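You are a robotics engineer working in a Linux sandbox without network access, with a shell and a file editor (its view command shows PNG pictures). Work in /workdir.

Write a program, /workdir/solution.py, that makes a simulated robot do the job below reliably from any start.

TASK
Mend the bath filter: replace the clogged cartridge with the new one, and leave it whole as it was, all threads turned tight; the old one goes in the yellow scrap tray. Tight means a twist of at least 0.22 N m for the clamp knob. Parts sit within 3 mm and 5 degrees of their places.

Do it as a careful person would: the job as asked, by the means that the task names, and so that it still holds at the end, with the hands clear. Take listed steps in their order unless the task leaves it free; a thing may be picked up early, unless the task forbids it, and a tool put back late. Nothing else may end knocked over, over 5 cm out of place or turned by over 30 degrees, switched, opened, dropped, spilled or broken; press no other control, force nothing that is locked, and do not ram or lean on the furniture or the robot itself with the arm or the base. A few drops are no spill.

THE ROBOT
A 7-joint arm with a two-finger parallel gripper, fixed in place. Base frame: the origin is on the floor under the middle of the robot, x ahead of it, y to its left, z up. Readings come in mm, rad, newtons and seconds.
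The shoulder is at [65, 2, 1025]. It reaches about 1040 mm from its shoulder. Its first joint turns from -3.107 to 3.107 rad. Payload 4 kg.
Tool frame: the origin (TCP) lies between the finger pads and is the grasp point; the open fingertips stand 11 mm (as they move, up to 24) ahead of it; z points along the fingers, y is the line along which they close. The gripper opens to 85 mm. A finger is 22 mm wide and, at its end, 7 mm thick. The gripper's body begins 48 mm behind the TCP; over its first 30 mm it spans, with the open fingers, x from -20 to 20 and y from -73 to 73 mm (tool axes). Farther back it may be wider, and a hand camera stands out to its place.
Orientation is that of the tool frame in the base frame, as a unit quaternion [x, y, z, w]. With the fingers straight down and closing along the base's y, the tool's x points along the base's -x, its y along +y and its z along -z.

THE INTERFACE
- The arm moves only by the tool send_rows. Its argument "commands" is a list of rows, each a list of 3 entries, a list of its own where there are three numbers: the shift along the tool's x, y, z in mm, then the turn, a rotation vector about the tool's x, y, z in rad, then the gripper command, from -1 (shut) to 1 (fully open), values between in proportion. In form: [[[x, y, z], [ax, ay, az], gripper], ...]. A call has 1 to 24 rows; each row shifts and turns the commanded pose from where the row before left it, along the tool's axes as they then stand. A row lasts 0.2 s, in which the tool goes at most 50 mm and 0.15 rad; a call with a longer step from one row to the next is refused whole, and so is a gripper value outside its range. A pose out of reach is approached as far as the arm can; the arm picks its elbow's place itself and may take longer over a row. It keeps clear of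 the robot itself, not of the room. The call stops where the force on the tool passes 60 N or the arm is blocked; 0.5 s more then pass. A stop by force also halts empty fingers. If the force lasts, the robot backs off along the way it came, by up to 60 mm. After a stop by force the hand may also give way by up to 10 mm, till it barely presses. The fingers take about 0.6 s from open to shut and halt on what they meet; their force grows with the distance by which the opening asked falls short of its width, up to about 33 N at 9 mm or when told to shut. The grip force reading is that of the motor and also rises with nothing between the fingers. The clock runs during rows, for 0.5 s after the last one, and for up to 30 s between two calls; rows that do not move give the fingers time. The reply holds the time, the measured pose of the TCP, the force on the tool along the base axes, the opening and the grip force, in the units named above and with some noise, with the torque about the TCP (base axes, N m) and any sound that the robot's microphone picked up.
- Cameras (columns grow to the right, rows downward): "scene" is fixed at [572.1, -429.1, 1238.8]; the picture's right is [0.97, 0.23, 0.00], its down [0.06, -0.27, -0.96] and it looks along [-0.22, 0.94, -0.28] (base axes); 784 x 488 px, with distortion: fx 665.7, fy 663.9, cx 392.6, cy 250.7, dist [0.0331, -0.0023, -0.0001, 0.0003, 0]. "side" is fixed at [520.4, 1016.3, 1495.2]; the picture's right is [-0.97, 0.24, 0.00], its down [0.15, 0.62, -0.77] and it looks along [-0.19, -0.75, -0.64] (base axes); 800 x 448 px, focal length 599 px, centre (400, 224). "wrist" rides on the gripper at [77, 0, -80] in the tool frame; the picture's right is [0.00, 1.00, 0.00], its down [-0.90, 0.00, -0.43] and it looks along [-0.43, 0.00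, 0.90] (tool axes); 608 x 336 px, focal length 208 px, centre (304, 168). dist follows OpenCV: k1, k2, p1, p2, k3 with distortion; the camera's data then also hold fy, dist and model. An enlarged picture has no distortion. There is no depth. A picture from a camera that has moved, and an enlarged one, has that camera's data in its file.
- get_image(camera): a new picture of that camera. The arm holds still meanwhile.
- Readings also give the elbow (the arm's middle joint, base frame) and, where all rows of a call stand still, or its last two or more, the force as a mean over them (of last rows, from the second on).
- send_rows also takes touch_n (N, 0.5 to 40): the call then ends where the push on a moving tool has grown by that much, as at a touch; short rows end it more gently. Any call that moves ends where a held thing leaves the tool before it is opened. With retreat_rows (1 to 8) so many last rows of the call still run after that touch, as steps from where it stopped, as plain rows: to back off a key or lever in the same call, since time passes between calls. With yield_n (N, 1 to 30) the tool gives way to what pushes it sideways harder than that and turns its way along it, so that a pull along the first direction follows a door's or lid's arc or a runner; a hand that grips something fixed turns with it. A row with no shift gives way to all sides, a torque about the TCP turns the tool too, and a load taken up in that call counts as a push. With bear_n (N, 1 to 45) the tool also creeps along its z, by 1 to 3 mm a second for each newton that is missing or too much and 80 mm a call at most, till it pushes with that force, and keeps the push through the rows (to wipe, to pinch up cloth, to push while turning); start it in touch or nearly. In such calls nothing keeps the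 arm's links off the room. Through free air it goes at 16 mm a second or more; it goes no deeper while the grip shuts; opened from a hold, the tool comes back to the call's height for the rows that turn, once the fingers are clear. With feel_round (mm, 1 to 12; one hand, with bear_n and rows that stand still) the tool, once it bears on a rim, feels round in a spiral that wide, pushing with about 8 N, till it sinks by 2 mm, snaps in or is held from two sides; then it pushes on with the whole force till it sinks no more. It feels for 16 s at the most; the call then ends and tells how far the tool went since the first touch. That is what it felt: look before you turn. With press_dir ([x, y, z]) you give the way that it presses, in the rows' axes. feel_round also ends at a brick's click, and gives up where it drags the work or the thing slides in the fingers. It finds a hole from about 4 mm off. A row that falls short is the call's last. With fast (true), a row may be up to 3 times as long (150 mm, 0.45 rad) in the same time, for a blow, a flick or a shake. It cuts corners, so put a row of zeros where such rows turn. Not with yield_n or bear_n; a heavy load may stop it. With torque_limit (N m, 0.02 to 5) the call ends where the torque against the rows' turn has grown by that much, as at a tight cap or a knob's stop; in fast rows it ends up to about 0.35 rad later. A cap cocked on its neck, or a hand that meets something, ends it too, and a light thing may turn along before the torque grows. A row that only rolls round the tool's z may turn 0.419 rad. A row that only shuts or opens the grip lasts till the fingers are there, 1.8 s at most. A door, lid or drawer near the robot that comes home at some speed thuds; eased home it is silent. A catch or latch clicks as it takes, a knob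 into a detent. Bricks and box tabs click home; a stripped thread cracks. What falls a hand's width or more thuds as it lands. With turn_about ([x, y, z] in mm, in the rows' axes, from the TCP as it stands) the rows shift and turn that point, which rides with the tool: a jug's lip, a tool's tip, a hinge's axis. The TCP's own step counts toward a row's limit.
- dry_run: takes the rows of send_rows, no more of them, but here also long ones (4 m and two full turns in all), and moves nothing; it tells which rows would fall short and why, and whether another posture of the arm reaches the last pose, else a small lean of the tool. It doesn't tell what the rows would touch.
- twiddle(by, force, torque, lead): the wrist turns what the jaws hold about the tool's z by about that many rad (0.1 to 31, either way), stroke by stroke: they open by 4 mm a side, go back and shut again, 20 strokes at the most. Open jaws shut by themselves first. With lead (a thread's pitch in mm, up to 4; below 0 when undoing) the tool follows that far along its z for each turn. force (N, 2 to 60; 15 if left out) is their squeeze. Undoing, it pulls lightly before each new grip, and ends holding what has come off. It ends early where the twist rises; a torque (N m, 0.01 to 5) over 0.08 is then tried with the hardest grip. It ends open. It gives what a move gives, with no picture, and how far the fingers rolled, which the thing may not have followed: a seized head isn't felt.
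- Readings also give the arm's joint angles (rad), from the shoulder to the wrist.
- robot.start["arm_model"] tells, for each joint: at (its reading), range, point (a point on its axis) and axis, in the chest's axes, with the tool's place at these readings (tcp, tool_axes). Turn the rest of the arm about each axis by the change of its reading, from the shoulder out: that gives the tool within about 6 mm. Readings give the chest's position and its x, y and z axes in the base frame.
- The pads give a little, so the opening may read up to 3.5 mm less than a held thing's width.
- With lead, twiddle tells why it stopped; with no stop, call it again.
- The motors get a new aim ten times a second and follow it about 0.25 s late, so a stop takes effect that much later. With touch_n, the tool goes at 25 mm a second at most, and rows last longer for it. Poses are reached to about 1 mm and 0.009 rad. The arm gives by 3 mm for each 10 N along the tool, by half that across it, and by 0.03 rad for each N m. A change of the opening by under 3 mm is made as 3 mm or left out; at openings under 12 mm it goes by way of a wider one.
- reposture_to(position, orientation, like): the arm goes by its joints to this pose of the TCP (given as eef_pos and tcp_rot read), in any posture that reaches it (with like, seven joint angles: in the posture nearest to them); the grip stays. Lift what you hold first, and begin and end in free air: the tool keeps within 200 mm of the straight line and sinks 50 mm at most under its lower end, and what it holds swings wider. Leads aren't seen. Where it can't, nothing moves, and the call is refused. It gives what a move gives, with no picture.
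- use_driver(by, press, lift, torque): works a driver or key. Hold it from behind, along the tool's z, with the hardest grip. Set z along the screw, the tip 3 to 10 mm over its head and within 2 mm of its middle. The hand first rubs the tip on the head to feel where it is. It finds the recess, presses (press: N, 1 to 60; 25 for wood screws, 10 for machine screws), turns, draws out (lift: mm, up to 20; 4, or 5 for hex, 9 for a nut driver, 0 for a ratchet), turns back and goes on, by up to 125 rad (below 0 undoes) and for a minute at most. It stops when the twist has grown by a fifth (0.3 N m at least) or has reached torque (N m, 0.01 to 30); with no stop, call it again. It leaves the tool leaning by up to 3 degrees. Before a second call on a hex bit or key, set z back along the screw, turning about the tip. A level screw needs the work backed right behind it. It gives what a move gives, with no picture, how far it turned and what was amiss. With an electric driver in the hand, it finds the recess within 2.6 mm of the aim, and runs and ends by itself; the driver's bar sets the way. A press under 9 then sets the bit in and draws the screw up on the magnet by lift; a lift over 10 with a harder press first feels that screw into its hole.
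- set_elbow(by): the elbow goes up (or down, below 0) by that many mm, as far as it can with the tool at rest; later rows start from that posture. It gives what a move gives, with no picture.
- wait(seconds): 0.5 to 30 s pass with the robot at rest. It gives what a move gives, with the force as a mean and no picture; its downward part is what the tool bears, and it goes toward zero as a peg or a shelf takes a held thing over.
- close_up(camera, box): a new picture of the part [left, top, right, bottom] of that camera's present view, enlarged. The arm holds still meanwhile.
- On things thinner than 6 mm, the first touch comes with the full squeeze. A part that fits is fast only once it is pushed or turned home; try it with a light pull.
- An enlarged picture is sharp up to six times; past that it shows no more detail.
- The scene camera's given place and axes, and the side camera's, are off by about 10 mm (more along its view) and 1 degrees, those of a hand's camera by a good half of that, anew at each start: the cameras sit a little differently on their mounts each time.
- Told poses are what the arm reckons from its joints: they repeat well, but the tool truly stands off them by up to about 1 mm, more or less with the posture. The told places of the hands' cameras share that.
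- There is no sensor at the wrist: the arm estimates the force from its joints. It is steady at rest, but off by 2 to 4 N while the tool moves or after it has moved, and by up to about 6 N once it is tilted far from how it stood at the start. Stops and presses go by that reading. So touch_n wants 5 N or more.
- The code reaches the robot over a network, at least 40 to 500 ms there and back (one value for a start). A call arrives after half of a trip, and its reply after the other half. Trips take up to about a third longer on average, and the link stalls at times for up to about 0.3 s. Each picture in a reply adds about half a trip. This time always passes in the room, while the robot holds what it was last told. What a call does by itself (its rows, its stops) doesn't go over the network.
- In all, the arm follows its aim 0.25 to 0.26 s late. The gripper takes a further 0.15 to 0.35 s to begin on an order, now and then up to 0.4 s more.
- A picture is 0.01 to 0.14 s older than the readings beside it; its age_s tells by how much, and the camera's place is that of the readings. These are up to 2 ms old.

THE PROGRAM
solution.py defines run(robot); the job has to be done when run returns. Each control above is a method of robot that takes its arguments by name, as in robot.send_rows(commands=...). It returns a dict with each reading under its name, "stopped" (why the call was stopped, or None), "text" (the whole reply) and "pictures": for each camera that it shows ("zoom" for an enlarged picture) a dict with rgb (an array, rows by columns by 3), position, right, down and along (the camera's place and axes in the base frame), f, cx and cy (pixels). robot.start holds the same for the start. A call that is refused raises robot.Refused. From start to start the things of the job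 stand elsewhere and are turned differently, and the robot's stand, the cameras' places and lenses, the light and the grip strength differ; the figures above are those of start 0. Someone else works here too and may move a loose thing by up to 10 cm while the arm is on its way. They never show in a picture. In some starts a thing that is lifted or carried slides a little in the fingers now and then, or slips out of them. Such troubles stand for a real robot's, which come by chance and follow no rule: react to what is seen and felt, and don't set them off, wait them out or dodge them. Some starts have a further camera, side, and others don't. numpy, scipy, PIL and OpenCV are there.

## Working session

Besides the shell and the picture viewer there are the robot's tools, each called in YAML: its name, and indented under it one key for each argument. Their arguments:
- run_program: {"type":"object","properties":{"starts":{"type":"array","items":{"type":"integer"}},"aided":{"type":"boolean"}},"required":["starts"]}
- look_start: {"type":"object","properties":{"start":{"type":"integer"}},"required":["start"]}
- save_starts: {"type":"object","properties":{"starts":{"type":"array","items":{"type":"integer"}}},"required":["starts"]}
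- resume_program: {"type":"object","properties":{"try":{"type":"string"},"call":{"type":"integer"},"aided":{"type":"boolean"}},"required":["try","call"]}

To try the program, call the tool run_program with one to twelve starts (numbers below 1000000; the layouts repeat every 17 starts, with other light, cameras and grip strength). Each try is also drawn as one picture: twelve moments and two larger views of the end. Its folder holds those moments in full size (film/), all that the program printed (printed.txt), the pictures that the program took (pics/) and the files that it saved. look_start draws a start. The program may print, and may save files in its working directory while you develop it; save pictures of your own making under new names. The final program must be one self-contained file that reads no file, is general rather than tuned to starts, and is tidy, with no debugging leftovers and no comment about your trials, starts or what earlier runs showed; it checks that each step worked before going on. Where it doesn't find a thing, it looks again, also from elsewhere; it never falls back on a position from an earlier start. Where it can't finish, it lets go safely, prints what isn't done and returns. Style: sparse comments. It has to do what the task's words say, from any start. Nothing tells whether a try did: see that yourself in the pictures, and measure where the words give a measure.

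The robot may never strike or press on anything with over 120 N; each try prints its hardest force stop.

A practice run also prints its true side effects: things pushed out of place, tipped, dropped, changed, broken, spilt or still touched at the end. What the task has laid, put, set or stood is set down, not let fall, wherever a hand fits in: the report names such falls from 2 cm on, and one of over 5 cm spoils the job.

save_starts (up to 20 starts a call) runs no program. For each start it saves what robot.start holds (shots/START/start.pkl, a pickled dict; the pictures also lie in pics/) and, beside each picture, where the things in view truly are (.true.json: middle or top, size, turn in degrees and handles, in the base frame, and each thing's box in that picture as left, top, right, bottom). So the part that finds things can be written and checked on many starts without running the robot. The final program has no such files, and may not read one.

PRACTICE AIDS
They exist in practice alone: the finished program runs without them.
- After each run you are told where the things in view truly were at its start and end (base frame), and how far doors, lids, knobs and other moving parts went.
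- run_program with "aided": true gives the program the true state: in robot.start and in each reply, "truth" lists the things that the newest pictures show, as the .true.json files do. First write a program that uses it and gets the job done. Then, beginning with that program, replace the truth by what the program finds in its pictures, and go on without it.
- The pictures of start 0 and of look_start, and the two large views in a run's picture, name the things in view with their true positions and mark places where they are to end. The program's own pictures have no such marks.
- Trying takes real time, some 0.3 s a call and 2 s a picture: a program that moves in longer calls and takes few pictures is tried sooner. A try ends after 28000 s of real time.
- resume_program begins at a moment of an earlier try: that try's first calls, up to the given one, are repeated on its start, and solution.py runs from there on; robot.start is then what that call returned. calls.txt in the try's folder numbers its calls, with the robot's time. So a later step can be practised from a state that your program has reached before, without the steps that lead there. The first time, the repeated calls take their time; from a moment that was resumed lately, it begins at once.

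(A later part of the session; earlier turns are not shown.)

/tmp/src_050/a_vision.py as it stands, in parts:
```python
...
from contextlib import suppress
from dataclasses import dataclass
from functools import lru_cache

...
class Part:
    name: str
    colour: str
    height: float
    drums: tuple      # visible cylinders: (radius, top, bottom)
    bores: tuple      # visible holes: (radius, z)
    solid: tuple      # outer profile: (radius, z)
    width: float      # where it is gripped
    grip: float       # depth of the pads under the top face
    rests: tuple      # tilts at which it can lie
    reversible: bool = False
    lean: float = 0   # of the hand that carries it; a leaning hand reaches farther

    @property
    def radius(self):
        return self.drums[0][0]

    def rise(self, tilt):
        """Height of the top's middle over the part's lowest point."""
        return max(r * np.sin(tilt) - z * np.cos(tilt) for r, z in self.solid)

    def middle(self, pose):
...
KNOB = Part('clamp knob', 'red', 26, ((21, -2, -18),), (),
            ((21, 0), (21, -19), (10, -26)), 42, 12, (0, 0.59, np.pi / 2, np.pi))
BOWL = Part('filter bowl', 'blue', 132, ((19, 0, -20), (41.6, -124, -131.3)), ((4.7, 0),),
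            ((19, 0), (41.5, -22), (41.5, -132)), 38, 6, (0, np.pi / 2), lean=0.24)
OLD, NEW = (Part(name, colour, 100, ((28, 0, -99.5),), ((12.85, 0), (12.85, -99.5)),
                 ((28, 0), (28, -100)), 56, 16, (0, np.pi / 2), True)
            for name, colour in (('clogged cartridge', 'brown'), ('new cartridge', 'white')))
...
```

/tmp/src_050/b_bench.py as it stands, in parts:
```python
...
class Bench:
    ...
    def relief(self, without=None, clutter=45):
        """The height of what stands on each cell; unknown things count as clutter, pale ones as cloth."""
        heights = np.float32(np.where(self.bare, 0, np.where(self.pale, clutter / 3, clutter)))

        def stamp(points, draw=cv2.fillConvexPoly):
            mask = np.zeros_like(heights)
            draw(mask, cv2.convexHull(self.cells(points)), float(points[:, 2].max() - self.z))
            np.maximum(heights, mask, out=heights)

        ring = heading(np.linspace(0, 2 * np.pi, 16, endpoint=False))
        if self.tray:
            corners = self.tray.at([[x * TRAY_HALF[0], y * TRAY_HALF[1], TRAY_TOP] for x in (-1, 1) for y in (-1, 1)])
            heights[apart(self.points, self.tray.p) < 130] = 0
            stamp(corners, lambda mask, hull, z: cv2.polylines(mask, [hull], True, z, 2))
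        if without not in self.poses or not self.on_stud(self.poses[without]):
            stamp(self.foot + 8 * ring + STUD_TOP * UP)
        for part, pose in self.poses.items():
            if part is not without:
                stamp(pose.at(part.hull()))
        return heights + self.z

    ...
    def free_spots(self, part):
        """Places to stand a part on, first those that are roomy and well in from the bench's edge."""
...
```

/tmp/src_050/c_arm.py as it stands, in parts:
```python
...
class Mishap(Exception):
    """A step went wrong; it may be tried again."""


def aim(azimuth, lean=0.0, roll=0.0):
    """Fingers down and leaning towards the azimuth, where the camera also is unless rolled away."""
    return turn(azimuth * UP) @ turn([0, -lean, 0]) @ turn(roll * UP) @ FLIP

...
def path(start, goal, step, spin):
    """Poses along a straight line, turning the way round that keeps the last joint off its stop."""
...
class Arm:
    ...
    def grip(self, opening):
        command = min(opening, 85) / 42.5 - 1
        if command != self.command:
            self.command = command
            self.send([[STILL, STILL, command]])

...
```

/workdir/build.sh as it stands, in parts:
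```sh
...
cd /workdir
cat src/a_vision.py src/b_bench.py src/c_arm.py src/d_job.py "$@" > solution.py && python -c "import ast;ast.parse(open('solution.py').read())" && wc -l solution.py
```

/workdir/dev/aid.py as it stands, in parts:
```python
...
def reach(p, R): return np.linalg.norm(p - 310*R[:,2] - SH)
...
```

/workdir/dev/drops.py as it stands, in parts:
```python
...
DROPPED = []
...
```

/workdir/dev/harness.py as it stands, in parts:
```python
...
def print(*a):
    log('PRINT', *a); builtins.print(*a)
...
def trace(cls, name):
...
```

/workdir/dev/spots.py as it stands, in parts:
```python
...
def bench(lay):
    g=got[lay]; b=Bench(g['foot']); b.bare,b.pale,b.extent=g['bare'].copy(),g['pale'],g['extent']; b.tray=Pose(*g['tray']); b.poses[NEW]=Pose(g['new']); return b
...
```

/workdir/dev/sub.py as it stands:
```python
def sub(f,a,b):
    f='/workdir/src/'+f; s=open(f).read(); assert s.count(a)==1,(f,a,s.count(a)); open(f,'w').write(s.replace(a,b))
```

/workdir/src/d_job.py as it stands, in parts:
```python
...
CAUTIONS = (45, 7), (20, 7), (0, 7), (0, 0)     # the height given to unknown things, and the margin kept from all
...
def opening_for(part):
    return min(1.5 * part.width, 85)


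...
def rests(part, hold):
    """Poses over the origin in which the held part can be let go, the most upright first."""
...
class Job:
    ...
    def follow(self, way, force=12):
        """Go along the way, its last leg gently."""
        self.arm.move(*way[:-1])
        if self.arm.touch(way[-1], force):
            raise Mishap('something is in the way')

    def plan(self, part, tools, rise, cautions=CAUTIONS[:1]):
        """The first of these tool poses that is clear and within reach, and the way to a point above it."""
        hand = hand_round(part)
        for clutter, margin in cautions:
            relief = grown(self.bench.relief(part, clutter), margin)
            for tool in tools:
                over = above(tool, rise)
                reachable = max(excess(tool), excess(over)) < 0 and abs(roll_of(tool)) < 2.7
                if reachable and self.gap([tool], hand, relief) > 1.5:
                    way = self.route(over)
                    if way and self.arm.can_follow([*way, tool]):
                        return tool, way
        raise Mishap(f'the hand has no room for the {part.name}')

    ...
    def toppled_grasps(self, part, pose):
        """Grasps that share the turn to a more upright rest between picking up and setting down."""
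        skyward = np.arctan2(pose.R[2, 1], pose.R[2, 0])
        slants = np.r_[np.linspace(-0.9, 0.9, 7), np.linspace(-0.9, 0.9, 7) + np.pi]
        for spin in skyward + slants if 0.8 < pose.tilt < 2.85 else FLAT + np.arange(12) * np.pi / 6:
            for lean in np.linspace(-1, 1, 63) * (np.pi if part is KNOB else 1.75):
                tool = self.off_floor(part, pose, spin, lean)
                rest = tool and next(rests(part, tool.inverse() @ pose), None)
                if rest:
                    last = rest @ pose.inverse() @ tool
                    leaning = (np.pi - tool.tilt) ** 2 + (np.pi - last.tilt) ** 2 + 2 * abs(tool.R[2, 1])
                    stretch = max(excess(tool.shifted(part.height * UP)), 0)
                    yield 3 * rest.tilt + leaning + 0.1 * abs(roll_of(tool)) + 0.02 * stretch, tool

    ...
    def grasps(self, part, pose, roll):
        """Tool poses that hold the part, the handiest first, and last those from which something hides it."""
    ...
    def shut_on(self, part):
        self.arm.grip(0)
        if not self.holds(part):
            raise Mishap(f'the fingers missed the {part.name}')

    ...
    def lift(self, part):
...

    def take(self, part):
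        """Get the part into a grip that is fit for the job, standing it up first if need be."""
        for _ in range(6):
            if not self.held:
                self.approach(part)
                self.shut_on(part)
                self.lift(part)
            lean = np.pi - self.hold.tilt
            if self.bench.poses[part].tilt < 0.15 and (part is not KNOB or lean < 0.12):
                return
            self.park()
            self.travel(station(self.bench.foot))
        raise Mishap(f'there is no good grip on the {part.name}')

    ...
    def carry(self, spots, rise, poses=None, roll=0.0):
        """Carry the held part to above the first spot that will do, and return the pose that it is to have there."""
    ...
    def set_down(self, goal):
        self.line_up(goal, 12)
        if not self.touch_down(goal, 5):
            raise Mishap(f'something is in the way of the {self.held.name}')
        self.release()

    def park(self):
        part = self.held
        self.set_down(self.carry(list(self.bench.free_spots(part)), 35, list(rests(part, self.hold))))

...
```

View /workdir/runs/050_start1413/film.png

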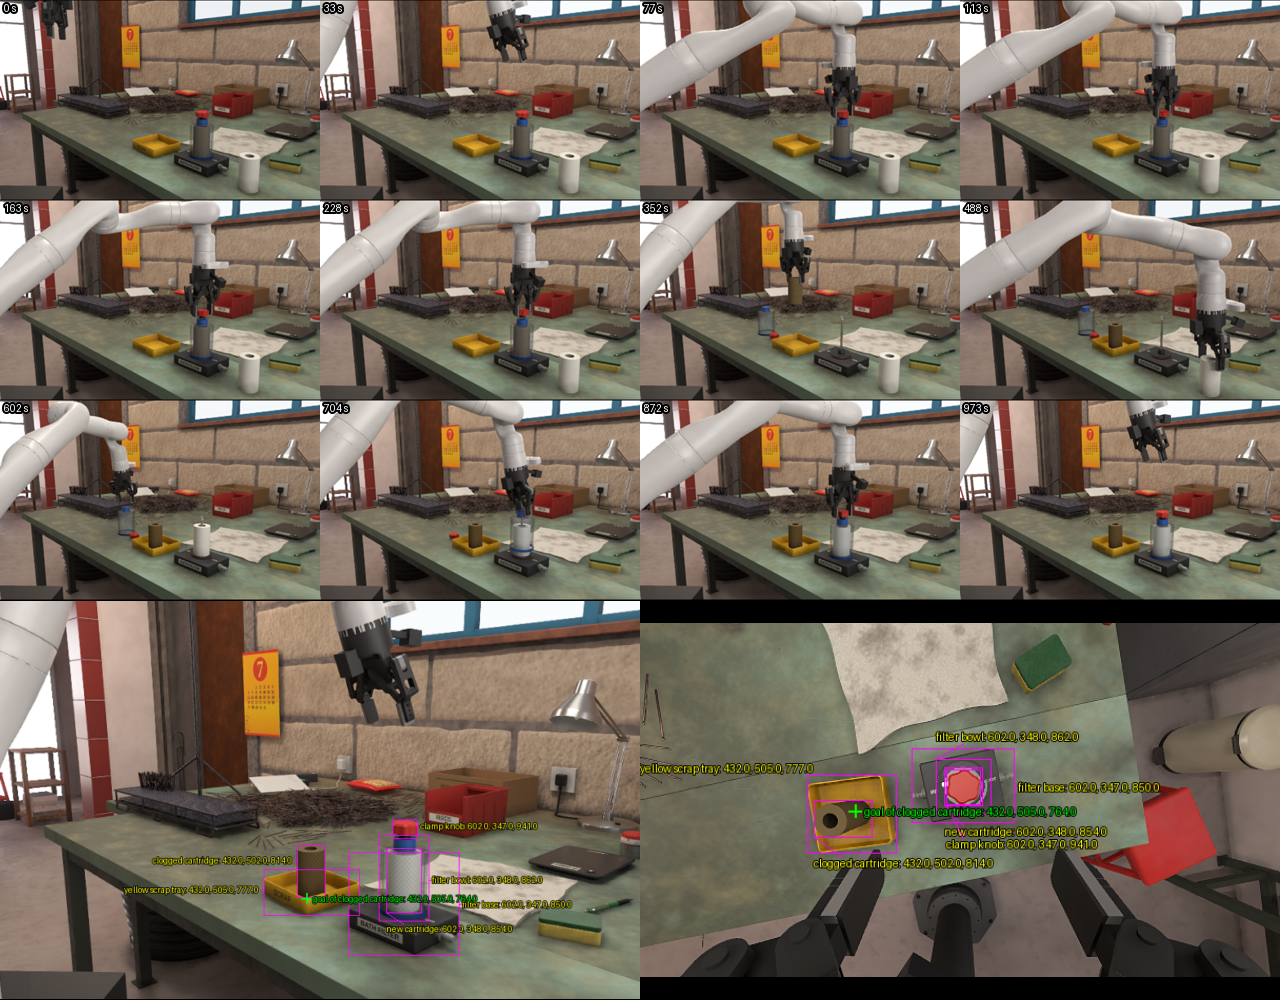

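```bash
cd /workdir; sed -n '955,1040p' runs/050_start1413/log.txt | cut -c1-200; grep -n "heard\|^BASE" runs/050_start1413/log.txt | cut -c1-220; cat runs/050_start1413/printed.txt
```

```text
lift clamp knob
   #599 pic156 {'camera': 'wrist', 'box': [201, 162, 421, 283]}
 -> check_hold clamp knob P[328.7, 621.3, 786.1]/0.1 ERR [0.7, -0.7, 0.1] tilt 1 yaw 83.0 m0.89c1.00 m0.91c1.00 m0.89c1.00
   #600 send 2  t 729.7 [328.7, 621.3, 813.5] F [-1.3, 1.3, -2.2] -0.15 o 40.9 43.1 j [1.1, 1.1, -0.0, 0.8, 0.0, 1.2, -0.0] 
secure
   #601 pic157 {'camera': 'wrist', 'box': [201, 161, 420, 283]}
 -> check_hold clamp knob P[329.1, 620.8, 810.8]/0.3 ERR [1.1, -1.3, -0.2] tilt 1 yaw 83.0 m0.94c1.00 m0.93c1.00 m0.68c1.00
start_thread
bring_to_stud
carry ([601.97, 346.47, 955.31]) 0
   #602 dry every row is in reach
   #603 send 5  t 731.8 [326.3, 616.4, 983.5] F [0.3, 0.8, -0.2] -0.02 o 40.9 43.3 j [1.2, 1.0, -0.0, 0.4, 0.0, 1.7, -0.0] 
secure
   #604 pic158 {'camera': 'wrist', 'box': [202, 162, 420, 283]}
 -> check_hold clamp knob P[327.0, 616.1, 982.4]/0.5 ERR [0.8, -0.9, 0.4] tilt 1 yaw 83.0 m0.94c1.00 m0.93c1.00 m0.73c1.00
   #605 send 11  t 735.0 [601.3, 346.6, 985.1] F [-1.5, 1.0, -1.8] -0.12 o 40.9 43.1 j [0.5, 0.9, -0.3, 0.6, 0.2, 1.6, 1.9] 
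   #606 send 1 {'touch_n': 12} t 735.8 [602.7, 346.3, 984.8] F [-0.5, 1.6, -0.6] 0.01 o 40.9 43.5 j [0.5, 0.9, -0.3, 0.6, 0.2, 1.6, 1.9] 
 -> carry clamp knob P[602.0, 346.5, 981.3]/0.0 ERR [-0.0, -0.5, -0.7] tilt 1 yaw 164.0
lower_over_stud P[602.0, 346.5, 954.3]/0.0 6.50
   #607 pic159 {'camera': 'wrist', 'box': [200, 162, 422, 285]}
 -> check_hold clamp knob P[603.2, 346.4, 981.0]/1.1 ERR [0.9, -0.7, 0.0] tilt 1 yaw 164.0 m0.95c1.00 m0.92c1.00 m0.92c1.00
   #608 send 1  t 737.0 [600.6, 345.1, 983.5] F [0.3, 1.7, -2.1] -0.2 o 40.9 43.3 j [0.5, 0.9, -0.3, 0.7, 0.2, 1.6, 1.9] 
   #609 send 1  t 737.9 [601.2, 347.4, 984.8] F [-0.2, 0.2, -1.6] -0.22 o 40.9 43.6 j [0.5, 0.9, -0.3, 0.7, 0.2, 1.6, 1.9] 
touch_down P[602.0, 346.5, 954.3]/0.0 10.00
   #610 send 2 {'touch_n': 6} t 739.7 [600.9, 346.0, 963.9] F [-0.4, 0.9, -0.2] 0.17 o 40.9 43.3 j [0.5, 0.9, -0.3, 0.7, 0.2, 1.5, 1.9] stopped in row 2: the force on the tool changed by as much as wa
   #611 pic160 {'camera': 'wrist', 'box': [202, 161, 419, 281]}
 -> check_hold clamp knob P[602.0, 346.0, 961.5]/0.4 ERR [1.1, -1.0, 0.5] tilt 0 yaw 164.0 m0.94c1.00 m0.93c1.00 m0.00c1.00
 -> touch_down clamp knob True 
   #612 send 24 {'bear_n': 6} t 745.7 [601.5, 346.1, 963.3] F [-7.1, -1.9, 6.1] -0.2 o 40.9 44.2 j [0.7, 0.9, 0.3, 0.7, -0.2, 1.6, -1.2] 
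   #613 send 5 {'bear_n': 6} t 747.4 [601.4, 345.9, 963.2] F [-8.2, -2.8, 4.8] 0.02 o 40.9 43.7 j [0.7, 0.9, 0.4, 0.7, -0.3, 1.6, -1.9] 
   #614 send 3  t 748.7 [601.4, 345.9, 963.2] F [-8.1, -2.4, 1.6] 0.05 o 40.9 43.9 j [0.7, 0.9, 0.4, 0.7, -0.3, 1.6, -1.9] 
knob_is_free
   #615 send 3  t 749.9 [601.4, 345.9, 963.2] F [-5.7, -1.2, -4.0] 0.01 o 40.9 43.7 j [0.7, 0.9, 0.4, 0.7, -0.3, 1.6, -1.9] 
   #616 send 3  t 751.2 [601.4, 345.8, 963.2] F [-6.2, -1.6, 2.2] -0.02 o 40.9 43.4 j [0.7, 0.9, 0.4, 0.7, -0.3, 1.6, -1.9] 
 -> knob_is_free clamp knob False 
   #617 pic161 {'camera': 'wrist', 'box': [201, 163, 420, 284]}
 -> check_hold clamp knob P[601.7, 346.4, 961.1]/0.4 ERR [0.7, -0.7, 0.1] tilt 0 yaw -66.0 m0.96c1.00 m0.96c1.00 m0.00c1.00
seize_knob 1.57
   #618 send 1  t 753.4 [601.4, 345.9, 963.3] F [-1.4, 0.6, -1.8] -0.1 o 57.8 0.0 j [0.7, 0.9, 0.4, 0.7, -0.3, 1.6, -1.9] 
   #619 send 9  t 757.4 [603.6, 346.5, 960.8] F [-0.8, 1.0, 0.4] -0.01 o 57.8 0.1 j [0.3, 1.0, -0.9, 0.7, 0.7, 1.6, 1.3] 
   #620 pic162 {'camera': 'wrist', 'box': [194, 162, 420, 286]}
 -> inspect clamp knob P[602.1, 346.3, 960.6]/0.6 ERR [1.1, -0.9, -0.4] tilt 0 yaw -66.0 m0.96c1.00 m0.00c1.00 m1.00c1.00
   #621 send 1  t 758.5 [601.4, 346.3, 961.8] F [-0.5, 0.3, -0.6] -0.01 o 57.8 0.0 j [0.3, 1.0, -0.9, 0.7, 0.7, 1.6, 1.4] 
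   #622 send 1  t 759.4 [602.9, 346.0, 962.5] F [-0.3, 0.6, -0.9] 0.02 o 57.8 0.0 j [0.3, 1.0, -0.9, 0.7, 0.7, 1.6, 1.4] 
   #623 send 1  t 761.1 [602.1, 345.5, 962.5] F [-3.1, -2.1, -0.3] -0.06 o 40.3 43.2 j [0.3, 1.0, -0.9, 0.7, 0.7, 1.6, 1.4] 
 -> seize_knob None 6.27 
   #624 send 3  t 762.4 [602.1, 345.5, 962.5] F [-3.2, -2.1, 1.1] -0.05 o 40.3 43.4 j [0.3, 1.0, -0.9, 0.7, 0.7, 1.6, 1.4] 
   #625 send 8 {'torque_limit': 0.45} t 765.7 [600.7, 346.8, 962.2] F [-3.9, 1.0, -0.1] -0.05 o 40.3 43.3 j [0.8, 0.9, 0.7, 0.7, -0.6, 1.6, -1.2] 
seize_knob 1.57
   #626 send 1  t 767.6 [600.6, 346.8, 962.3] F [-1.1, 1.3, -0.6] -0.15 o 57.8 0.1 j [0.8, 0.9, 0.7, 0.8, -0.6, 1.6, -1.2] 
   #627 send 8  t 771.0 [603.3, 346.3, 962.2] F [-0.5, 0.8, -0.2] 0.04 o 57.8 0.0 j [0.3, 1.0, -0.8, 0.7, 0.6, 1.6, 1.3] 
   #628 pic163 {'camera': 'wrist', 'box': [197, 161, 419, 283]}
 -> inspect clamp knob P[601.8, 346.3, 959.8]/0.6 ERR [0.9, -0.8, -0.2] tilt 0 yaw 114.0 m0.00c1.00 m1.00c1.00 m1.00c1.00
   #629 send 1  t 772.1 [601.6, 346.1, 960.8] F [0.7, 0.9, -1.0] 0.16 o 57.8 0.2 j [0.3, 1.0, -0.8, 0.7, 0.6, 1.6, 1.4] 
   #630 send 1  t 773.0 [601.3, 346.3, 961.6] F [0.9, 0.9, -1.3] 0.14 o 57.8 0.0 j [0.3, 1.0, -0.8, 0.7, 0.6, 1.6, 1.4] 
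   #631 send 1  t 774.7 [601.3, 346.3, 961.8] F [1.0, 1.3, -1.1] 0.16 o 40.3 42.6 j [0.3, 1.0, -0.8, 0.7, 0.6, 1.6, 1.4] 
 -> seize_knob None 5.45 
   #632 send 3  t 776.0 [601.3, 346.3, 961.8] F [1.1, 1.4, 1.2] 0.16 o 40.3 43.4 j [0.3, 1.0, -0.8, 0.7, 0.6, 1.6, 1.4] 
   #633 send 8 {'torque_limit': 0.45} t 779.3 [601.2, 346.1, 961.4] F [-1.8, 0.7, 1.4] 0.06 o 40.3 43.2 j [0.8, 1.0, 0.8, 0.8, -0.6, 1.6, -1.2] 
seize_knob 1.57
   #634 send 1  t 780.6 [601.4, 346.0, 960.1] F [-0.7, 0.9, -0.4] 0.08 o 57.8 0.1 j [0.8, 1.0, 0.8, 0.8, -0.6, 1.6, -1.2] 
   #635 send 8  t 783.9 [601.1, 346.0, 960.9] F [0.8, 3.0, -1.1] -0.21 o 57.8 0.0 j [0.3, 1.0, -0.8, 0.7, 0.7, 1.6, 1.3] 
   #636 pic164 {'camera': 'wrist', 'box': [200, 162, 422, 285]}
 -> inspect clamp knob P[601.8, 346.2, 959.5]/0.6 ERR [0.9, -0.9, 0.6] tilt 0 yaw -66.0 m1.00c1.00 m1.00c1.00 m0.99c1.00
   #637 send 1  t 785.0 [602.2, 346.1, 960.8] F [-0.6, 1.8, -1.8] -0.03 o 57.8 0.0 j [0.3, 1.0, -0.8, 0.7, 0.7, 1.6, 1.4] 
   #638 send 1  t 785.8 [602.3, 346.1, 961.6] F [-0.2, 1.2, -3.0] -0.07 o 57.8 0.1 j [0.3, 1.0, -0.8, 0.7, 0.7, 1.6, 1.4] 
   #639 send 1  t 787.6 [601.9, 346.0, 962.1] F [0.9, 2.2, -0.5] -0.13 o 40.3 43.6 j [0.3, 1.0, -0.8, 0.7, 0.7, 1.6, 1.4] 
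 -> seize_knob None 5.24 
   #640 send 3  t 788.8 [601.8, 346.0, 962.1] F [0.7, 2.1, 0.8] -0.13 o 40.3 43.4 j [0.3, 1.0, -0.8, 0.7, 0.7, 1.6, 1.4] 
   #641 send 8 {'torque_limit': 0.45} t 792.9 [600.9, 346.4, 961.7] F [-3.3, -0.3, 1.4] -0.23 o 40.3 43.3 j [0.8, 1.0, 0.9, 0.7, -0.7, 1.6, -1.2] 
seize_knob 1.57
   #642 send 1  t 794.6 [600.9, 346.4, 961.6] F [-0.8, 0.5, -1.0] -0.25 o 57.8 0.0 j [0.8, 1.0, 0.9, 0.8, -0.7, 1.6, -1.2] 
   #643 send 8  t 797.9 [602.1, 346.2, 960.4] F [-0.9, 1.7, -1.8] -0.19 o 57.8 0.1 j [0.3, 1.0, -0.9, 0.7, 0.7, 1.6, 1.3] 
   #644 pic165 {'camera': 'wrist', 'box': [198, 162, 421, 285]}
 -> inspect clamp knob P[601.8, 346.5, 959.2]/0.6 ERR [0.8, -0.6, 0.2] tilt 0 yaw 114.0 m1.00c1.00 m0.99c1.00 m1.00c1.00
   #645 send 1  t 799.0 [601.2, 347.0, 960.6] F [-1.7, 1.1, -2.1] 0.09 o 57.8 0.0 j [0.3, 1.0, -0.9, 0.7, 0.7, 1.6, 1.4] 
   #646 send 1  t 799.8 [602.3, 345.9, 960.8] F [-1.4, 1.7, -2.0] 0.1 o 57.8 0.1 j [0.3, 1.0, -0.9, 0.7, 0.7, 1.6, 1.4] 
   #647 send 1  t 801.5 [602.0, 345.7, 961.0] F [-0.8, 1.8, -1.8] 0.09 o 40.3 43.6 j [0.3, 1.0, -0.9, 0.7, 0.7, 1.6, 1.4] 
 -> seize_knob None 4.89 
   #648 send 3  t 802.8 [602.0, 345.7, 961.0] F [-0.7, 1.9, 0.5] 0.09 o 40.3 42.9 j [0.3, 1.0, -0.9, 0.7, 0.7, 1.6, 1.4] 
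   #649 send 8 {'torque_limit': 0.45} t 806.1 [601.0, 346.4, 960.7] F [-2.5, -0.8, 0.2] -0.06 o 40.3 43.5 j [0.8, 1.0, 0.8, 0.8, -0.7, 1.6, -1.2] 
seize_knob 1.57
   #650 send 1  t 807.3 [601.8, 346.4, 959.8] F [-0.1, 2.3, -1.7] -0.01 o 57.8 0.1 j [0.8, 1.0, 0.8, 0.7, -0.7, 1.6, -1.2] 
   #651 send 8  t 810.6 [601.8, 345.9, 959.8] F [0.7, 2.0, -0.6] -0.22 o 57.8 0.1 j [0.3, 1.0, -0.8, 0.7, 0.7, 1.6, 1.3] 
   #652 pic166 {'camera': 'wrist', 'box': [199, 162, 422, 285]}
 -> inspect clamp knob P[601.8, 346.2, 958.3]/0.7 ERR [0.9, -1.0, 0.3] tilt 0 yaw -66.0 m0.99c1.00 m1.00c1.00 m0.99c1.00
6:BASE ([601.0, 347.0, 850.0], -45.0)
319:   #212 send 8  t 292.2 [378.8, 557.3, 1092.1] F [0.4, -0.1, 1.1] 0.02 o 49.5 0.2 j [0.8, 0.7, -0.7, 0.8, 0.5, 1.5, -0.2]  heard:thud
492:   #312 send 1  t 395.2 [718.2, 190.4, 986.7] F [-1.5, 1.6, -0.2] -0.08 o 84.2 0.1 j [0.3, 1.0, 0.2, 0.4, -0.1, 1.7, 0.0]  heard:thud
799:   #504 send 3  t 613.0 [266.8, 660.2, 1092.7] F [-0.1, 1.1, -1.0] -0.15 o 50.5 0.1 j [1.3, 0.9, -0.1, 0.4, 0.1, 1.6, -0.0]  heard:thud
1128:BASE ([602.0, 347.0, 850.0], -45.0)
DROP filter bowl [379.0, 557.0, 1092.0]
Mishap: test drop.
Mishap: the new cartridge slipped out.
Mishap: stopped in row 2: the held thing left the tool; the commanded pose is now the measured one.
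Mishap: stopped in row 4: the held thing left the tool; the commanded pose is now the measured one.
DROP filter bowl [267.0, 660.0, 1092.0]
Mishap: test drop.
The filter is mended.
```

```bash
cd /workdir; for d in runs/04[1-9]_* runs/050_*; do n=$(grep -c "left the tool\|slipped out" $d/printed.txt); [ "$n" -gt 0 ] && echo "$d $n"; done; grep -il "dropped" runs/*/* 2>/dev/null | grep -v solution.py | head
```

```text
runs/041_start723 3
runs/042_start8202 1
runs/042_start9010 1
runs/042_start9212 1
runs/043_start1309 2
runs/044_start1306 1
runs/044_start9212 1
runs/047_start107 1
runs/047_start1306 1
runs/047_start302 1
runs/047_start604 1
runs/047_start609 2
runs/048_start1411 1
runs/048_start1414 1
runs/049_start1413 1
runs/050_start1413 3
runs/050_start1419 1
runs/050_start1420 2
runs/050_start1423 2
```

```bash
cd /workdir; for d in runs/050_* runs/049_start1413; do echo $d; grep -B3 "PRINT DROP\|left the tool; the commanded pose is $\|slipped out" $d/log.txt | grep "^   #" | sed 's/j \[[^]]*\]//' | cut -c1-170; done
```

```text
runs/050_start1411
   #197 dry every row is in reach
   #198 send 5  t 249.8 [359.9, 600.9, 1093.8] F [1.0, 0.9, 0.1] -0.07 o 50.3 0.0   heard:thud
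   #199 send 1  t 251.1 [359.5, 601.1, 1093.7] F [0.0, 1.3, -0.5] -0.15 o 0.0 36.3  
   #373 send 3  t 418.4 [335.9, 635.1, 1093.9] F [0.3, 0.2, -0.2] -0.16 o 50.0 0.0   heard:thud
   #374 send 1  t 419.8 [336.0, 635.1, 1093.8] F [0.3, 0.1, -0.4] -0.15 o 0.0 32.4  
runs/050_start1412
   #208 dry every row is in reach
   #209 send 4  t 275.9 [409.7, 411.9, 1093.1] F [0.3, 1.5, 0.3] 0.18 o 50.8 0.1   heard:thud
   #210 send 1  t 277.5 [409.5, 411.7, 1093.0] F [-1.3, 0.3, -0.1] 0.15 o 0.0 34.9  
   #401 send 5  t 473.0 [420.2, 377.9, 1096.1] F [-1.9, 0.9, 0.9] 0.05 o 50.0 0.0  
   #402 send 1  t 474.8 [420.5, 378.0, 1096.0] F [-0.9, -0.1, -0.1] 0.08 o 0.0 34.4  
runs/050_start1413
   #211 dry every row is in reach
   #212 send 8  t 292.2 [378.8, 557.3, 1092.1] F [0.4, -0.1, 1.1] 0.02 o 49.5 0.2   heard:thud
   #213 send 1  t 293.9 [378.8, 556.9, 1092.4] F [0.9, 0.4, -0.2] -0.04 o 0.0 35.9  
   #310 dry every row is in reach
   #311 send 3  t 393.8 [718.0, 190.3, 986.3] F [-1.2, 1.0, -0.5] -0.12 o 56.4 0.0  
   #372 pic92 {'camera': 'wrist', 'box': [122, 91, 495, 297]}
   #373 send 2  t 465.8 [705.4, 199.6, 884.3] F [-2.4, 1.9, 0.3] -0.22 o 0.0 33.9  stopped in row 2: the held thing left the tool; the commanded pose is 
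   #399 dry every row is in reach
   #400 send 4  t 493.6 [717.2, 169.7, 999.8] F [-1.4, 1.0, -0.8] 0.05 o 0.0 6.5  stopped in row 4: the held thing left the tool; the commanded pose is 
   #504 send 3  t 613.0 [266.8, 660.2, 1092.7] F [-0.1, 1.1, -1.0] -0.15 o 50.5 0.1   heard:thud
   #505 send 1  t 614.5 [266.8, 660.2, 1092.5] F [-0.1, 1.1, -1.0] -0.16 o 0.0 35.6  
runs/050_start1415
   #200 dry every row is in reach
   #201 send 4  t 282.8 [483.4, 496.9, 1094.2] F [-1.7, 2.0, 0.1] 0.16 o 49.9 0.1  
   #202 send 1  t 285.0 [483.4, 498.4, 1092.5] F [-1.2, 2.0, 0.6] 0.2 o 0.0 24.5  
   #416 send 5  t 527.2 [523.4, 440.1, 1095.8] F [-1.5, 1.6, 0.1] 0.22 o 49.9 0.1   heard:thud
   #417 send 1  t 528.5 [524.2, 439.7, 1095.7] F [-1.5, 1.5, 0.4] 0.19 o 0.0 26.6  
runs/050_start1416
   #195 dry every row is in reach
   #196 send 8  t 280.8 [368.4, 621.7, 1091.7] F [1.0, -1.5, 0.2] 0.02 o 50.2 0.0   heard:thud
   #197 send 1  t 282.3 [368.3, 622.0, 1092.1] F [0.3, -1.7, 0.6] -0.02 o 0.0 32.9  
   #330 send 4  t 425.3 [411.7, 481.8, 1094.5] F [0.0, -1.5, 0.2] -0.01 o 50.2 0.1   heard:thud
   #331 send 1  t 427.0 [411.6, 481.8, 1094.9] F [0.0, -1.0, 0.4] -0.04 o 0.0 32.7  
runs/050_start1417
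   #195 dry every row is in reach
   #196 send 8  t 271.7 [317.9, 586.7, 1092.9] F [-1.6, -1.7, 0.9] 0.01 o 50.4 0.1   heard:thud
   #197 send 1  t 273.5 [317.8, 586.8, 1093.1] F [-1.5, -1.7, 0.9] 0.0 o 0.0 23.8  
   #327 send 8  t 412.6 [419.8, 308.4, 1097.0] F [-1.1, 0.4, 0.3] -0.06 o 50.1 0.1   heard:thud
   #328 send 1  t 414.0 [419.9, 308.4, 1097.0] F [-1.2, 0.6, 0.4] -0.07 o 0.0 23.1  
runs/050_start1418
   #202 dry every row is in reach
   #203 send 7  t 335.1 [432.7, 553.1, 1092.4] F [2.4, -1.0, 0.1] 0.1 o 50.5 0.1   heard:thud
   #204 send 1  t 336.8 [432.0, 553.3, 1091.9] F [1.8, -0.9, 1.3] 0.07 o 0.0 25.5  
   #335 send 3  t 506.7 [454.3, 521.4, 1094.3] F [1.3, 2.9, -1.3] 0.08 o 50.0 0.0  
   #336 send 1  t 508.3 [454.6, 521.8, 1094.1] F [2.3, 2.7, 0.1] 0.17 o 0.0 26.9  
runs/050_start1419
   #263 pic66 {'camera': 'wrist', 'box': [126, 103, 480, 298]}
   #264 send 2  t 437.5 [741.3, 294.9, 883.6] F [1.1, -1.1, 0.7] -0.05 o 44.5 0.1  stopped in row 2: the held thing left the tool; the commanded pose is 
runs/050_start1420
   #196 pic45 {'camera': 'wrist', 'box': [114, 80, 496, 292]}
   #197 send 11  t 275.2 [492.3, 239.2, 999.6] F [1.0, -0.8, -0.8] 0.08 o 4.8 2.8  stopped in row 5: the held thing left the tool; the commanded pose is 
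   #220 dry every row is in reach
   #221 send 10  t 305.0 [329.9, 581.5, 1091.5] F [-0.8, -0.5, 1.2] -0.02 o 49.6 0.0   heard:thud
   #222 send 1  t 306.5 [330.5, 580.8, 1091.6] F [-0.3, -0.9, 1.1] 0.0 o 0.0 21.3  
   #243 pic58 {'camera': 'wrist', 'box': [76, 82, 535, 336]}
   #244 send 2  t 336.4 [156.4, 743.1, 841.1] F [1.2, -1.2, 0.5] 0.13 o 0.0 23.3  stopped in row 2: the held thing left the tool; the commanded pose is 
   #409 dry every row is in reach
   #410 send 4  t 534.7 [330.0, 580.5, 1058.2] F [1.5, -1.9, -1.0] 0.06 o 49.9 0.1  
   #411 send 1  t 536.2 [329.9, 580.5, 1058.2] F [1.3, -2.1, -0.3] 0.06 o 0.0 21.4  
runs/050_start1423
   #200 dry every row is in reach
   #201 send 6  t 303.1 [428.2, 481.0, 1093.6] F [1.3, -0.5, 1.4] 0.05 o 50.0 0.1   heard:thud
   #202 send 1  t 304.6 [428.0, 481.0, 1093.6] F [1.7, -0.3, 0.8] 0.12 o 0.0 33.7  
   #295 send 2  t 413.8 [709.0, 157.1, 882.3] F [0.9, -2.9, 0.9] 0.0 o 56.4 0.1  
   #321 dry every row is in reach
   #322 send 3  t 444.9 [706.8, 163.9, 987.1] F [-0.2, -2.1, 0.7] 0.05 o 0.0 0.0  stopped in row 3: the held thing left the tool; the commanded pose is 
   #419 send 6  t 570.1 [459.7, 411.9, 1095.3] F [-0.6, -1.0, 1.2] 0.03 o 50.0 0.0   heard:thud
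   #420 send 1  t 572.0 [459.8, 411.9, 1095.3] F [-0.8, -0.9, 1.2] 0.03 o 0.0 30.8  
runs/050_start1425
   #194 dry every row is in reach
   #195 send 10  t 290.4 [246.1, 615.6, 1092.3] F [-1.1, 0.5, -1.7] 0.19 o 50.0 0.0   heard:thud
   #196 send 1  t 292.1 [246.0, 615.7, 1092.7] F [0.2, 0.9, -1.3] 0.13 o 0.0 28.5  
   #363 dry every row is in reach
   #364 send 3  t 487.7 [157.0, 727.9, 1006.3] F [-0.8, 1.1, -2.5] 0.15 o 49.6 0.1  
   #365 send 1  t 489.2 [157.0, 728.0, 1005.6] F [-0.8, 1.1, -2.3] 0.14 o 0.0 26.0  
runs/050_start1427
   #314 send 8  t 435.6 [387.5, 377.8, 1095.6] F [-2.1, -0.7, 0.1] -0.07 o 50.4 0.1   heard:thud
   #315 send 1  t 437.1 [387.5, 378.2, 1095.5] F [-2.5, -0.2, 0.3] -0.14 o 0.0 20.3  
runs/049_start1413
   #193 pic45 {'camera': 'wrist', 'box': [118, 87, 496, 295]}
   #194 send 11  t 271.8 [599.2, 344.8, 999.2] F [-1.7, 2.5, -0.9] -0.03 o 0.0 20.3  stopped in row 5: the held thing left the tool; the commanded pose is 
   #254 dry every row is in reach
   #255 send 8  t 336.9 [376.6, 560.6, 1093.2] F [-0.6, 1.7, -0.6] -0.22 o 49.5 0.1   heard:thud
   #256 send 1  t 338.3 [376.2, 560.9, 1092.6] F [-0.6, 1.2, -0.7] -0.13 o 0.0 33.0  
   #475 send 3  t 588.4 [263.4, 660.6, 1092.8] F [-1.1, 2.4, -0.9] -0.06 o 50.5 0.0   heard:thud
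   #476 send 1  t 590.0 [263.5, 660.5, 1092.2] F [-0.8, 1.0, -1.7] -0.07 o 0.0 34.9  
```

```bash
cd /workdir; for d in runs/041_start723 runs/042_start8202 runs/042_start9010 runs/042_start9212 runs/043_start1309 runs/044* runs/047* runs/048*; do [ -f $d/log.txt ] && grep -h -B4 -A8 "!! check_hold.*slipped\|left the tool; the commanded pose is $" $d/log.txt | grep "^   #.* send" | sed 's/j \[[^]]*\]//' | cut -c1-150 | sed "s|^|${d:5} |"; done; head -5 runs/050_start1413/calls.txt
```

```text
044_start9212    #265 send 2  t 371.1 [671.0, 142.1, 882.0] F [-0.2, -0.2, 0.2] -0.35 o 43.2 0.0  
044_start9212    #266 send 1  t 374.2 [671.1, 141.8, 884.4] F [0.7, 1.1, 0.0] -0.07 o 84.7 0.1  
047_start1306    #295 send 1  t 393.7 [608.0, 208.6, 902.4] F [-2.6, -0.8, 2.6] -0.05 o 37.6 44.2  
047_start1306    #297 send 2  t 395.5 [608.1, 208.5, 926.8] F [-2.1, -1.5, 0.4] -0.37 o 26.8 0.1  stopped in row 2: the held thing left the tool; the commanded pose
047_start1306    #298 send 1  t 397.2 [608.0, 208.5, 926.6] F [-2.1, -1.6, 0.6] -0.36 o 56.8 0.1  
047_start1306    #299 send 1  t 398.0 [607.7, 208.6, 962.3] F [0.1, -0.8, -1.7] -0.13 o 56.8 0.0  
047_start302    #193 send 1  t 346.2 [633.9, 311.6, 937.6] F [0.5, -1.6, 0.0] 0.13 o 36.4 22.8  
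047_start302    #195 send 11  t 348.6 [634.1, 312.1, 1002.6] F [0.1, -0.4, 1.8] 0.02 o 17.9 2.9  stopped in row 5: the held thing left the tool; the commanded pose
047_start302    #196 send 1  t 350.3 [633.9, 312.5, 1002.5] F [-0.2, -1.2, 1.0] 0.05 o 57.2 0.0  
047_start302    #197 send 4  t 352.2 [598.1, 292.4, 1131.3] F [-1.1, -1.2, 0.0] 0.14 o 57.2 0.1  
047_start302    #198 send 1  t 353.4 [599.1, 294.0, 1130.6] F [-1.6, -0.7, -0.4] 0.14 o 57.2 0.2  
047_start604    #270 send 5  t 406.5 [687.5, 102.4, 998.9] F [-0.6, -0.8, 1.0] -0.04 o 0.0 33.9  stopped in row 4: the held thing left the tool; the commanded pose
047_start604    #271 send 1  t 408.2 [687.6, 102.5, 999.0] F [-0.2, -0.8, -0.3] -0.05 o 84.0 0.1  
047_start604    #272 send 4  t 409.9 [648.1, 95.6, 1130.4] F [1.0, 1.0, -0.8] 0.18 o 84.0 0.1  
047_start609    #229 send 1  t 324.0 [565.5, 381.6, 901.5] F [1.7, 0.0, 3.3] -0.12 o 55.1 23.5  
047_start609    #231 send 10  t 326.2 [565.7, 381.1, 971.3] F [0.2, -1.0, 0.0] -0.01 o 0.0 1.1  stopped in row 5: the held thing left the tool; the commanded pose 
047_start609    #232 send 1  t 327.9 [565.7, 381.0, 971.1] F [0.2, -1.0, -0.4] 0.03 o 84.0 0.1  
047_start609    #233 send 5  t 329.6 [533.4, 356.3, 1131.3] F [0.4, 1.9, 0.6] -0.15 o 84.0 0.0  
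047_start609    #251 send 1  t 349.0 [566.4, 382.2, 899.9] F [0.8, 0.5, -0.1] -0.01 o 54.0 24.1  
047_start609    #253 send 10  t 351.1 [566.3, 382.3, 966.8] F [-0.1, 0.2, 0.9] -0.1 o 0.0 1.8  stopped in row 5: the held thing left the tool; the commanded pose i
047_start609    #254 send 1  t 352.9 [566.5, 381.8, 966.9] F [-0.1, 0.3, 1.2] -0.11 o 84.5 0.0  
047_start609    #255 send 5  t 354.6 [534.3, 357.9, 1129.6] F [1.3, 1.4, 1.1] 0.02 o 84.5 0.1  
048_start1411    #222 send 1  t 277.9 [493.8, 453.1, 900.6] F [0.5, 1.2, 0.7] -0.17 o 56.1 44.8  
048_start1411    #224 send 10  t 279.9 [493.2, 453.0, 996.0] F [0.5, 0.5, 0.7] 0.05 o 4.8 2.6  stopped in row 7: the held thing left the tool; the commanded pose is
048_start1411    #225 send 1  t 281.9 [493.3, 452.9, 996.2] F [0.5, 0.4, 0.8] 0.06 o 84.0 0.1  
048_start1411    #226 send 4  t 283.3 [465.7, 423.8, 1130.8] F [0.3, 0.7, -0.4] 0.04 o 84.0 0.1  
048_start1414    #191 send 1  t 271.1 [598.6, 275.4, 936.5] F [-0.4, -0.2, -0.9] 0.11 o 36.0 30.7  
048_start1414    #193 send 11  t 273.0 [598.4, 275.7, 1008.9] F [-0.4, 1.5, 0.4] 0.21 o 0.0 25.0  stopped in row 6: the held thing left the tool; the commanded pose
048_start1414    #194 send 1  t 274.4 [598.3, 275.9, 1008.8] F [-0.4, 0.9, 0.5] 0.18 o 57.6 0.1  
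048_start1414    #195 send 4  t 276.0 [562.2, 257.1, 1130.4] F [-0.8, 1.2, -0.9] 0.0 o 57.6 0.1  
048_start1414    #196 send 1  t 276.9 [563.3, 257.0, 1130.6] F [-1.3, 1.5, -0.4] -0.05 o 57.6 0.0  
1 0.1 s get_image
2 0.4 s close_up
3 6.3 s reposture_to
4 7.1 s send_rows
5 7.2 s get_image
```

```bash
cd /workdir; printf 'def run(robot):\n    robot.wait(seconds=2)\n' > solution.py; sed -n '310,313p;484,486p;584,587p' runs/050_start1413/calls.txt
```

```text
310 392.5 s dry_run
311 393.8 s send_rows
312 395.2 s send_rows
313 396.7 s send_rows
484 593.1 s close_up
485 594.6 s send_rows
486 594.8 s dry_run
584 709.9 s send_rows
585 710.0 s close_up
586 711.4 s send_rows
587 711.5 s dry_run
```

resume_program:
  try: "050_start1413"
  call: 312

```text
start 1413: the program ran to its end; ended at 398 s after 1 calls; force stops 0; side effects: none; picture: runs/051_start1413/film.png
truly, at the start (base frame, mm): new cartridge middle [720.0, 191.0, 810.0], turned 15.0 degrees; filter bowl middle [601.0, 347.0, 862.0], turned -45.0 degrees; clamp knob middle [601.0, 347.0, 941.0], turned -45.0 degrees; clogged cartridge middle [601.0, 347.0, 854.0], turned -45.0 degrees; yellow scrap tray top [434.0, 501.0, 764.0], turned -49.0 degrees
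truly, at the end (base frame, mm): new cartridge middle [748.0, 93.0, 788.0], turned 17.0 degrees; filter bowl middle [279.0, 707.0, 826.0], turned -5.0 degrees; clamp knob middle [328.0, 623.0, 773.0], turned 82.0 degrees; clogged cartridge middle [432.0, 502.0, 814.0], turned -24.0 degrees; yellow scrap tray top [432.0, 505.0, 764.0], turned -49.0 degrees; filter base middle [601.0, 347.0, 850.0], turned -45.0 degrees; sponge middle [884.0, 347.0, 776.0]
```

resume_program:
  try: "050_start1413"
  call: 484

```text
start 1413: the program ran to its end; ended at 585 s after 1 calls; force stops 0; side effects: bf bowl was dropped, not set down; bf new was dropped, not set down; picture: runs/052_start1413/film.png
truly, at the start (base frame, mm): new cartridge middle [720.0, 191.0, 810.0], turned 15.0 degrees; filter bowl middle [601.0, 347.0, 862.0], turned -45.0 degrees; clamp knob middle [601.0, 347.0, 941.0], turned -45.0 degrees; clogged cartridge middle [601.0, 347.0, 854.0], turned -45.0 degrees; yellow scrap tray top [434.0, 501.0, 764.0], turned -49.0 degrees
truly, at the end (base frame, mm): new cartridge middle [596.0, 110.0, 787.0], turned -65.0 degrees; filter bowl middle [279.0, 707.0, 826.0], turned -5.0 degrees; clamp knob middle [328.0, 623.0, 773.0], turned 82.0 degrees; clogged cartridge middle [432.0, 502.0, 814.0], turned -24.0 degrees; yellow scrap tray top [432.0, 505.0, 764.0], turned -49.0 degrees; filter base middle [601.0, 347.0, 850.0], turned -45.0 degrees; yellow scrap tray middle [432.0, 505.0, 777.0], turned -49.0 degrees; sponge middle [884.0, 347.0, 776.0]; stained cotton rag middle [783.0, 591.0, 763.0], its own corners [[538.0, 562.0, 767.0], [797.0, 362.0, 764.0], [1006.0, 612.0, 765.0], [748.0, 812.0, 763.0]], 100% lying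 open
```

resume_program:
  try: "050_start1413"
  call: 585

```text
start 1413: the program ran to its end; ended at 703 s after 1 calls; force stops 0; side effects: bf bowl was dropped, not set down; bf new was dropped, not set down; picture: runs/053_start1413/film.png
truly, at the start (base frame, mm): new cartridge middle [720.0, 191.0, 810.0], turned 15.0 degrees; filter bowl middle [601.0, 347.0, 862.0], turned -45.0 degrees; clamp knob middle [601.0, 347.0, 941.0], turned -45.0 degrees; clogged cartridge middle [601.0, 347.0, 854.0], turned -45.0 degrees; yellow scrap tray top [434.0, 501.0, 764.0], turned -49.0 degrees
truly, at the end (base frame, mm): new cartridge middle [596.0, 110.0, 787.0], turned -65.0 degrees; filter bowl middle [279.0, 707.0, 826.0], turned -5.0 degrees; clamp knob middle [328.0, 623.0, 773.0], turned 82.0 degrees; clogged cartridge middle [432.0, 502.0, 814.0], turned -24.0 degrees; yellow scrap tray top [432.0, 505.0, 764.0], turned -49.0 degrees; filter base middle [601.0, 347.0, 850.0], turned -45.0 degrees; yellow scrap tray middle [432.0, 505.0, 777.0], turned -49.0 degrees; sponge middle [884.0, 347.0, 776.0]; stained cotton rag middle [783.0, 591.0, 763.0], its own corners [[538.0, 562.0, 767.0], [797.0, 362.0, 764.0], [1006.0, 612.0, 765.0], [748.0, 812.0, 763.0]], 100% lying open
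```

```bash
cd /workdir; python - <<'EOF'
import sys; sys.path.insert(0,'dev')
from sub import sub
sub('a_vision.py', "from dataclasses import dataclass\n", "from dataclasses import dataclass, field, replace\n")
sub('a_vision.py', """    drums: tuple      # visible cylinders: (radius, top, bottom)
    bores: tuple      # visible holes: (radius, z)
    solid: tuple      # outer profile: (radius, z)
    width: float      # where it is gripped
    grip: float       # depth of the pads under the top face
    rests: tuple      # tilts at which it can lie
    reversible: bool = False
    lean: float = 0   # of the hand that carries it; a leaning hand reaches farther
""", """    drums: tuple                            # visible cylinders: (radius, top, bottom)
    bores: tuple                            # visible holes: (radius, z)
    solid: tuple                            # outer profile: (radius, z)
    rests: tuple                            # tilts at which it can lie
    width: float = field(compare=False)     # where it is gripped
    grip: float = field(compare=False)      # depth of the pads under the top face
    leans: tuple = field(compare=False)     # least and greatest angle between the hand and its axis
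    lean: float = 0                         # of the hand that carries it; a leaning hand reaches farther
    reversible: bool = False
""")
sub('a_vision.py', "((21, 0), (21, -19), (10, -26)), 42, 12, (0, 0.59, np.pi / 2, np.pi))", "((21, 0), (21, -19), (10, -26)), (0, 0.59, np.pi / 2, np.pi), 42, 12, (0, np.pi))")
sub('a_vision.py', """((19, 0), (41.5, -22), (41.5, -132)), 38, 6, (0, np.pi / 2), lean=0.24)
""", """((19, 0), (41.5, -22), (41.5, -132)), (0, np.pi / 2), 38, 6, (0, 1.75), lean=0.24)
BELLY = replace(BOWL, width=81, grip=100, leans=(1.3, 1.85))     # the same bowl, gripped round its body
""")
sub('a_vision.py', "((28, 0), (28, -100)), 56, 16, (0, np.pi / 2), True)", "((28, 0), (28, -100)), (0, np.pi / 2), 56, 16, (0, 1.75), reversible=True)")
sub('b_bench.py', "if part is not without:", "if part != without:")
sub('c_arm.py', '''    """A step went wrong; it may be tried again."""
''', '''    """A step went wrong; it may be tried again."""


class NoRoom(Mishap):
    """No pose of the hand is both clear and within reach."""
''')
sub('d_job.py', "raise Mishap(f'the hand has no room for the {part.name}')", "raise NoRoom(f'the hand has no room for the {part.name}')")
sub('d_job.py', "for lean in np.linspace(-1, 1, 63) * (np.pi if part is KNOB else 1.75):", "for lean in np.unique(np.outer([-1, 1], np.linspace(*part.leans, 32))):")
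sub('d_job.py', '''    def take(self, part):
''', '''    def draw_in(self):
        """Take the lying bowl round its body, and lay it where its neck can be reached."""
        self.arm.grip(opening_for(BELLY))
        tool, way = self.plan(BELLY, self.grasps(BELLY, self.bench.poses[BELLY], 0), 70, CAUTIONS)
        self.follow([*way, tool], 8)
        self.shut_on(BELLY)
        self.lift(BELLY)
        self.park(np.pi / 2)

    def pick_up(self, part):
        try:
            self.approach(part)
        except NoRoom:
            if part is not BOWL or self.bench.poses[part].tilt < 1:
                raise
            self.draw_in()
            self.approach(part)
        self.shut_on(part)
        self.lift(part)

    def take(self, part):
''')
sub('d_job.py', """                self.approach(part)
                self.shut_on(part)
                self.lift(part)
            lean""", """                self.pick_up(part)
            lean""")
sub('d_job.py', """    def park(self):
        part = self.held
        self.set_down(self.carry(list(self.bench.free_spots(part)), 35, list(rests(part, self.hold))))""", """    def park(self, roll=0.0):
        part = self.held
        self.set_down(self.carry(list(self.bench.free_spots(part)), 35, list(rests(part, self.hold)), roll))""")
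EOF
cat > dev/belly.py <<'EOF'

# dev: force the body grasp once after each drop
_approach = Job.approach
FORCED = [0]
def approach(self, part, *a):
    if part is BOWL and self.bench.poses[part].tilt > 1 and FORCED[0] < len(DROPPED):
        FORCED[0] = len(DROPPED); print('FORCED'); raise NoRoom('forced')
    return _approach(self, part, *a)
Job.approach = approach
trace(Job, 'draw_in')
EOF
cat /tmp/seed.py; ./build.sh dev/harness.py dev/drops.py /tmp/seed.py dev/belly.py; awk 'length>120' src/*.py; python -c "
exec(open('solution.py').read().split('# ================= dev harness')[0]); print(BELLY==BOWL, hash(BELLY)==hash(BOWL), OLD==NEW, BELLY.width)"
```

```text
SEED, DROPS, ALWAYS = 11, 0, {1, 4}
1524 solution.py
True True False 81
```

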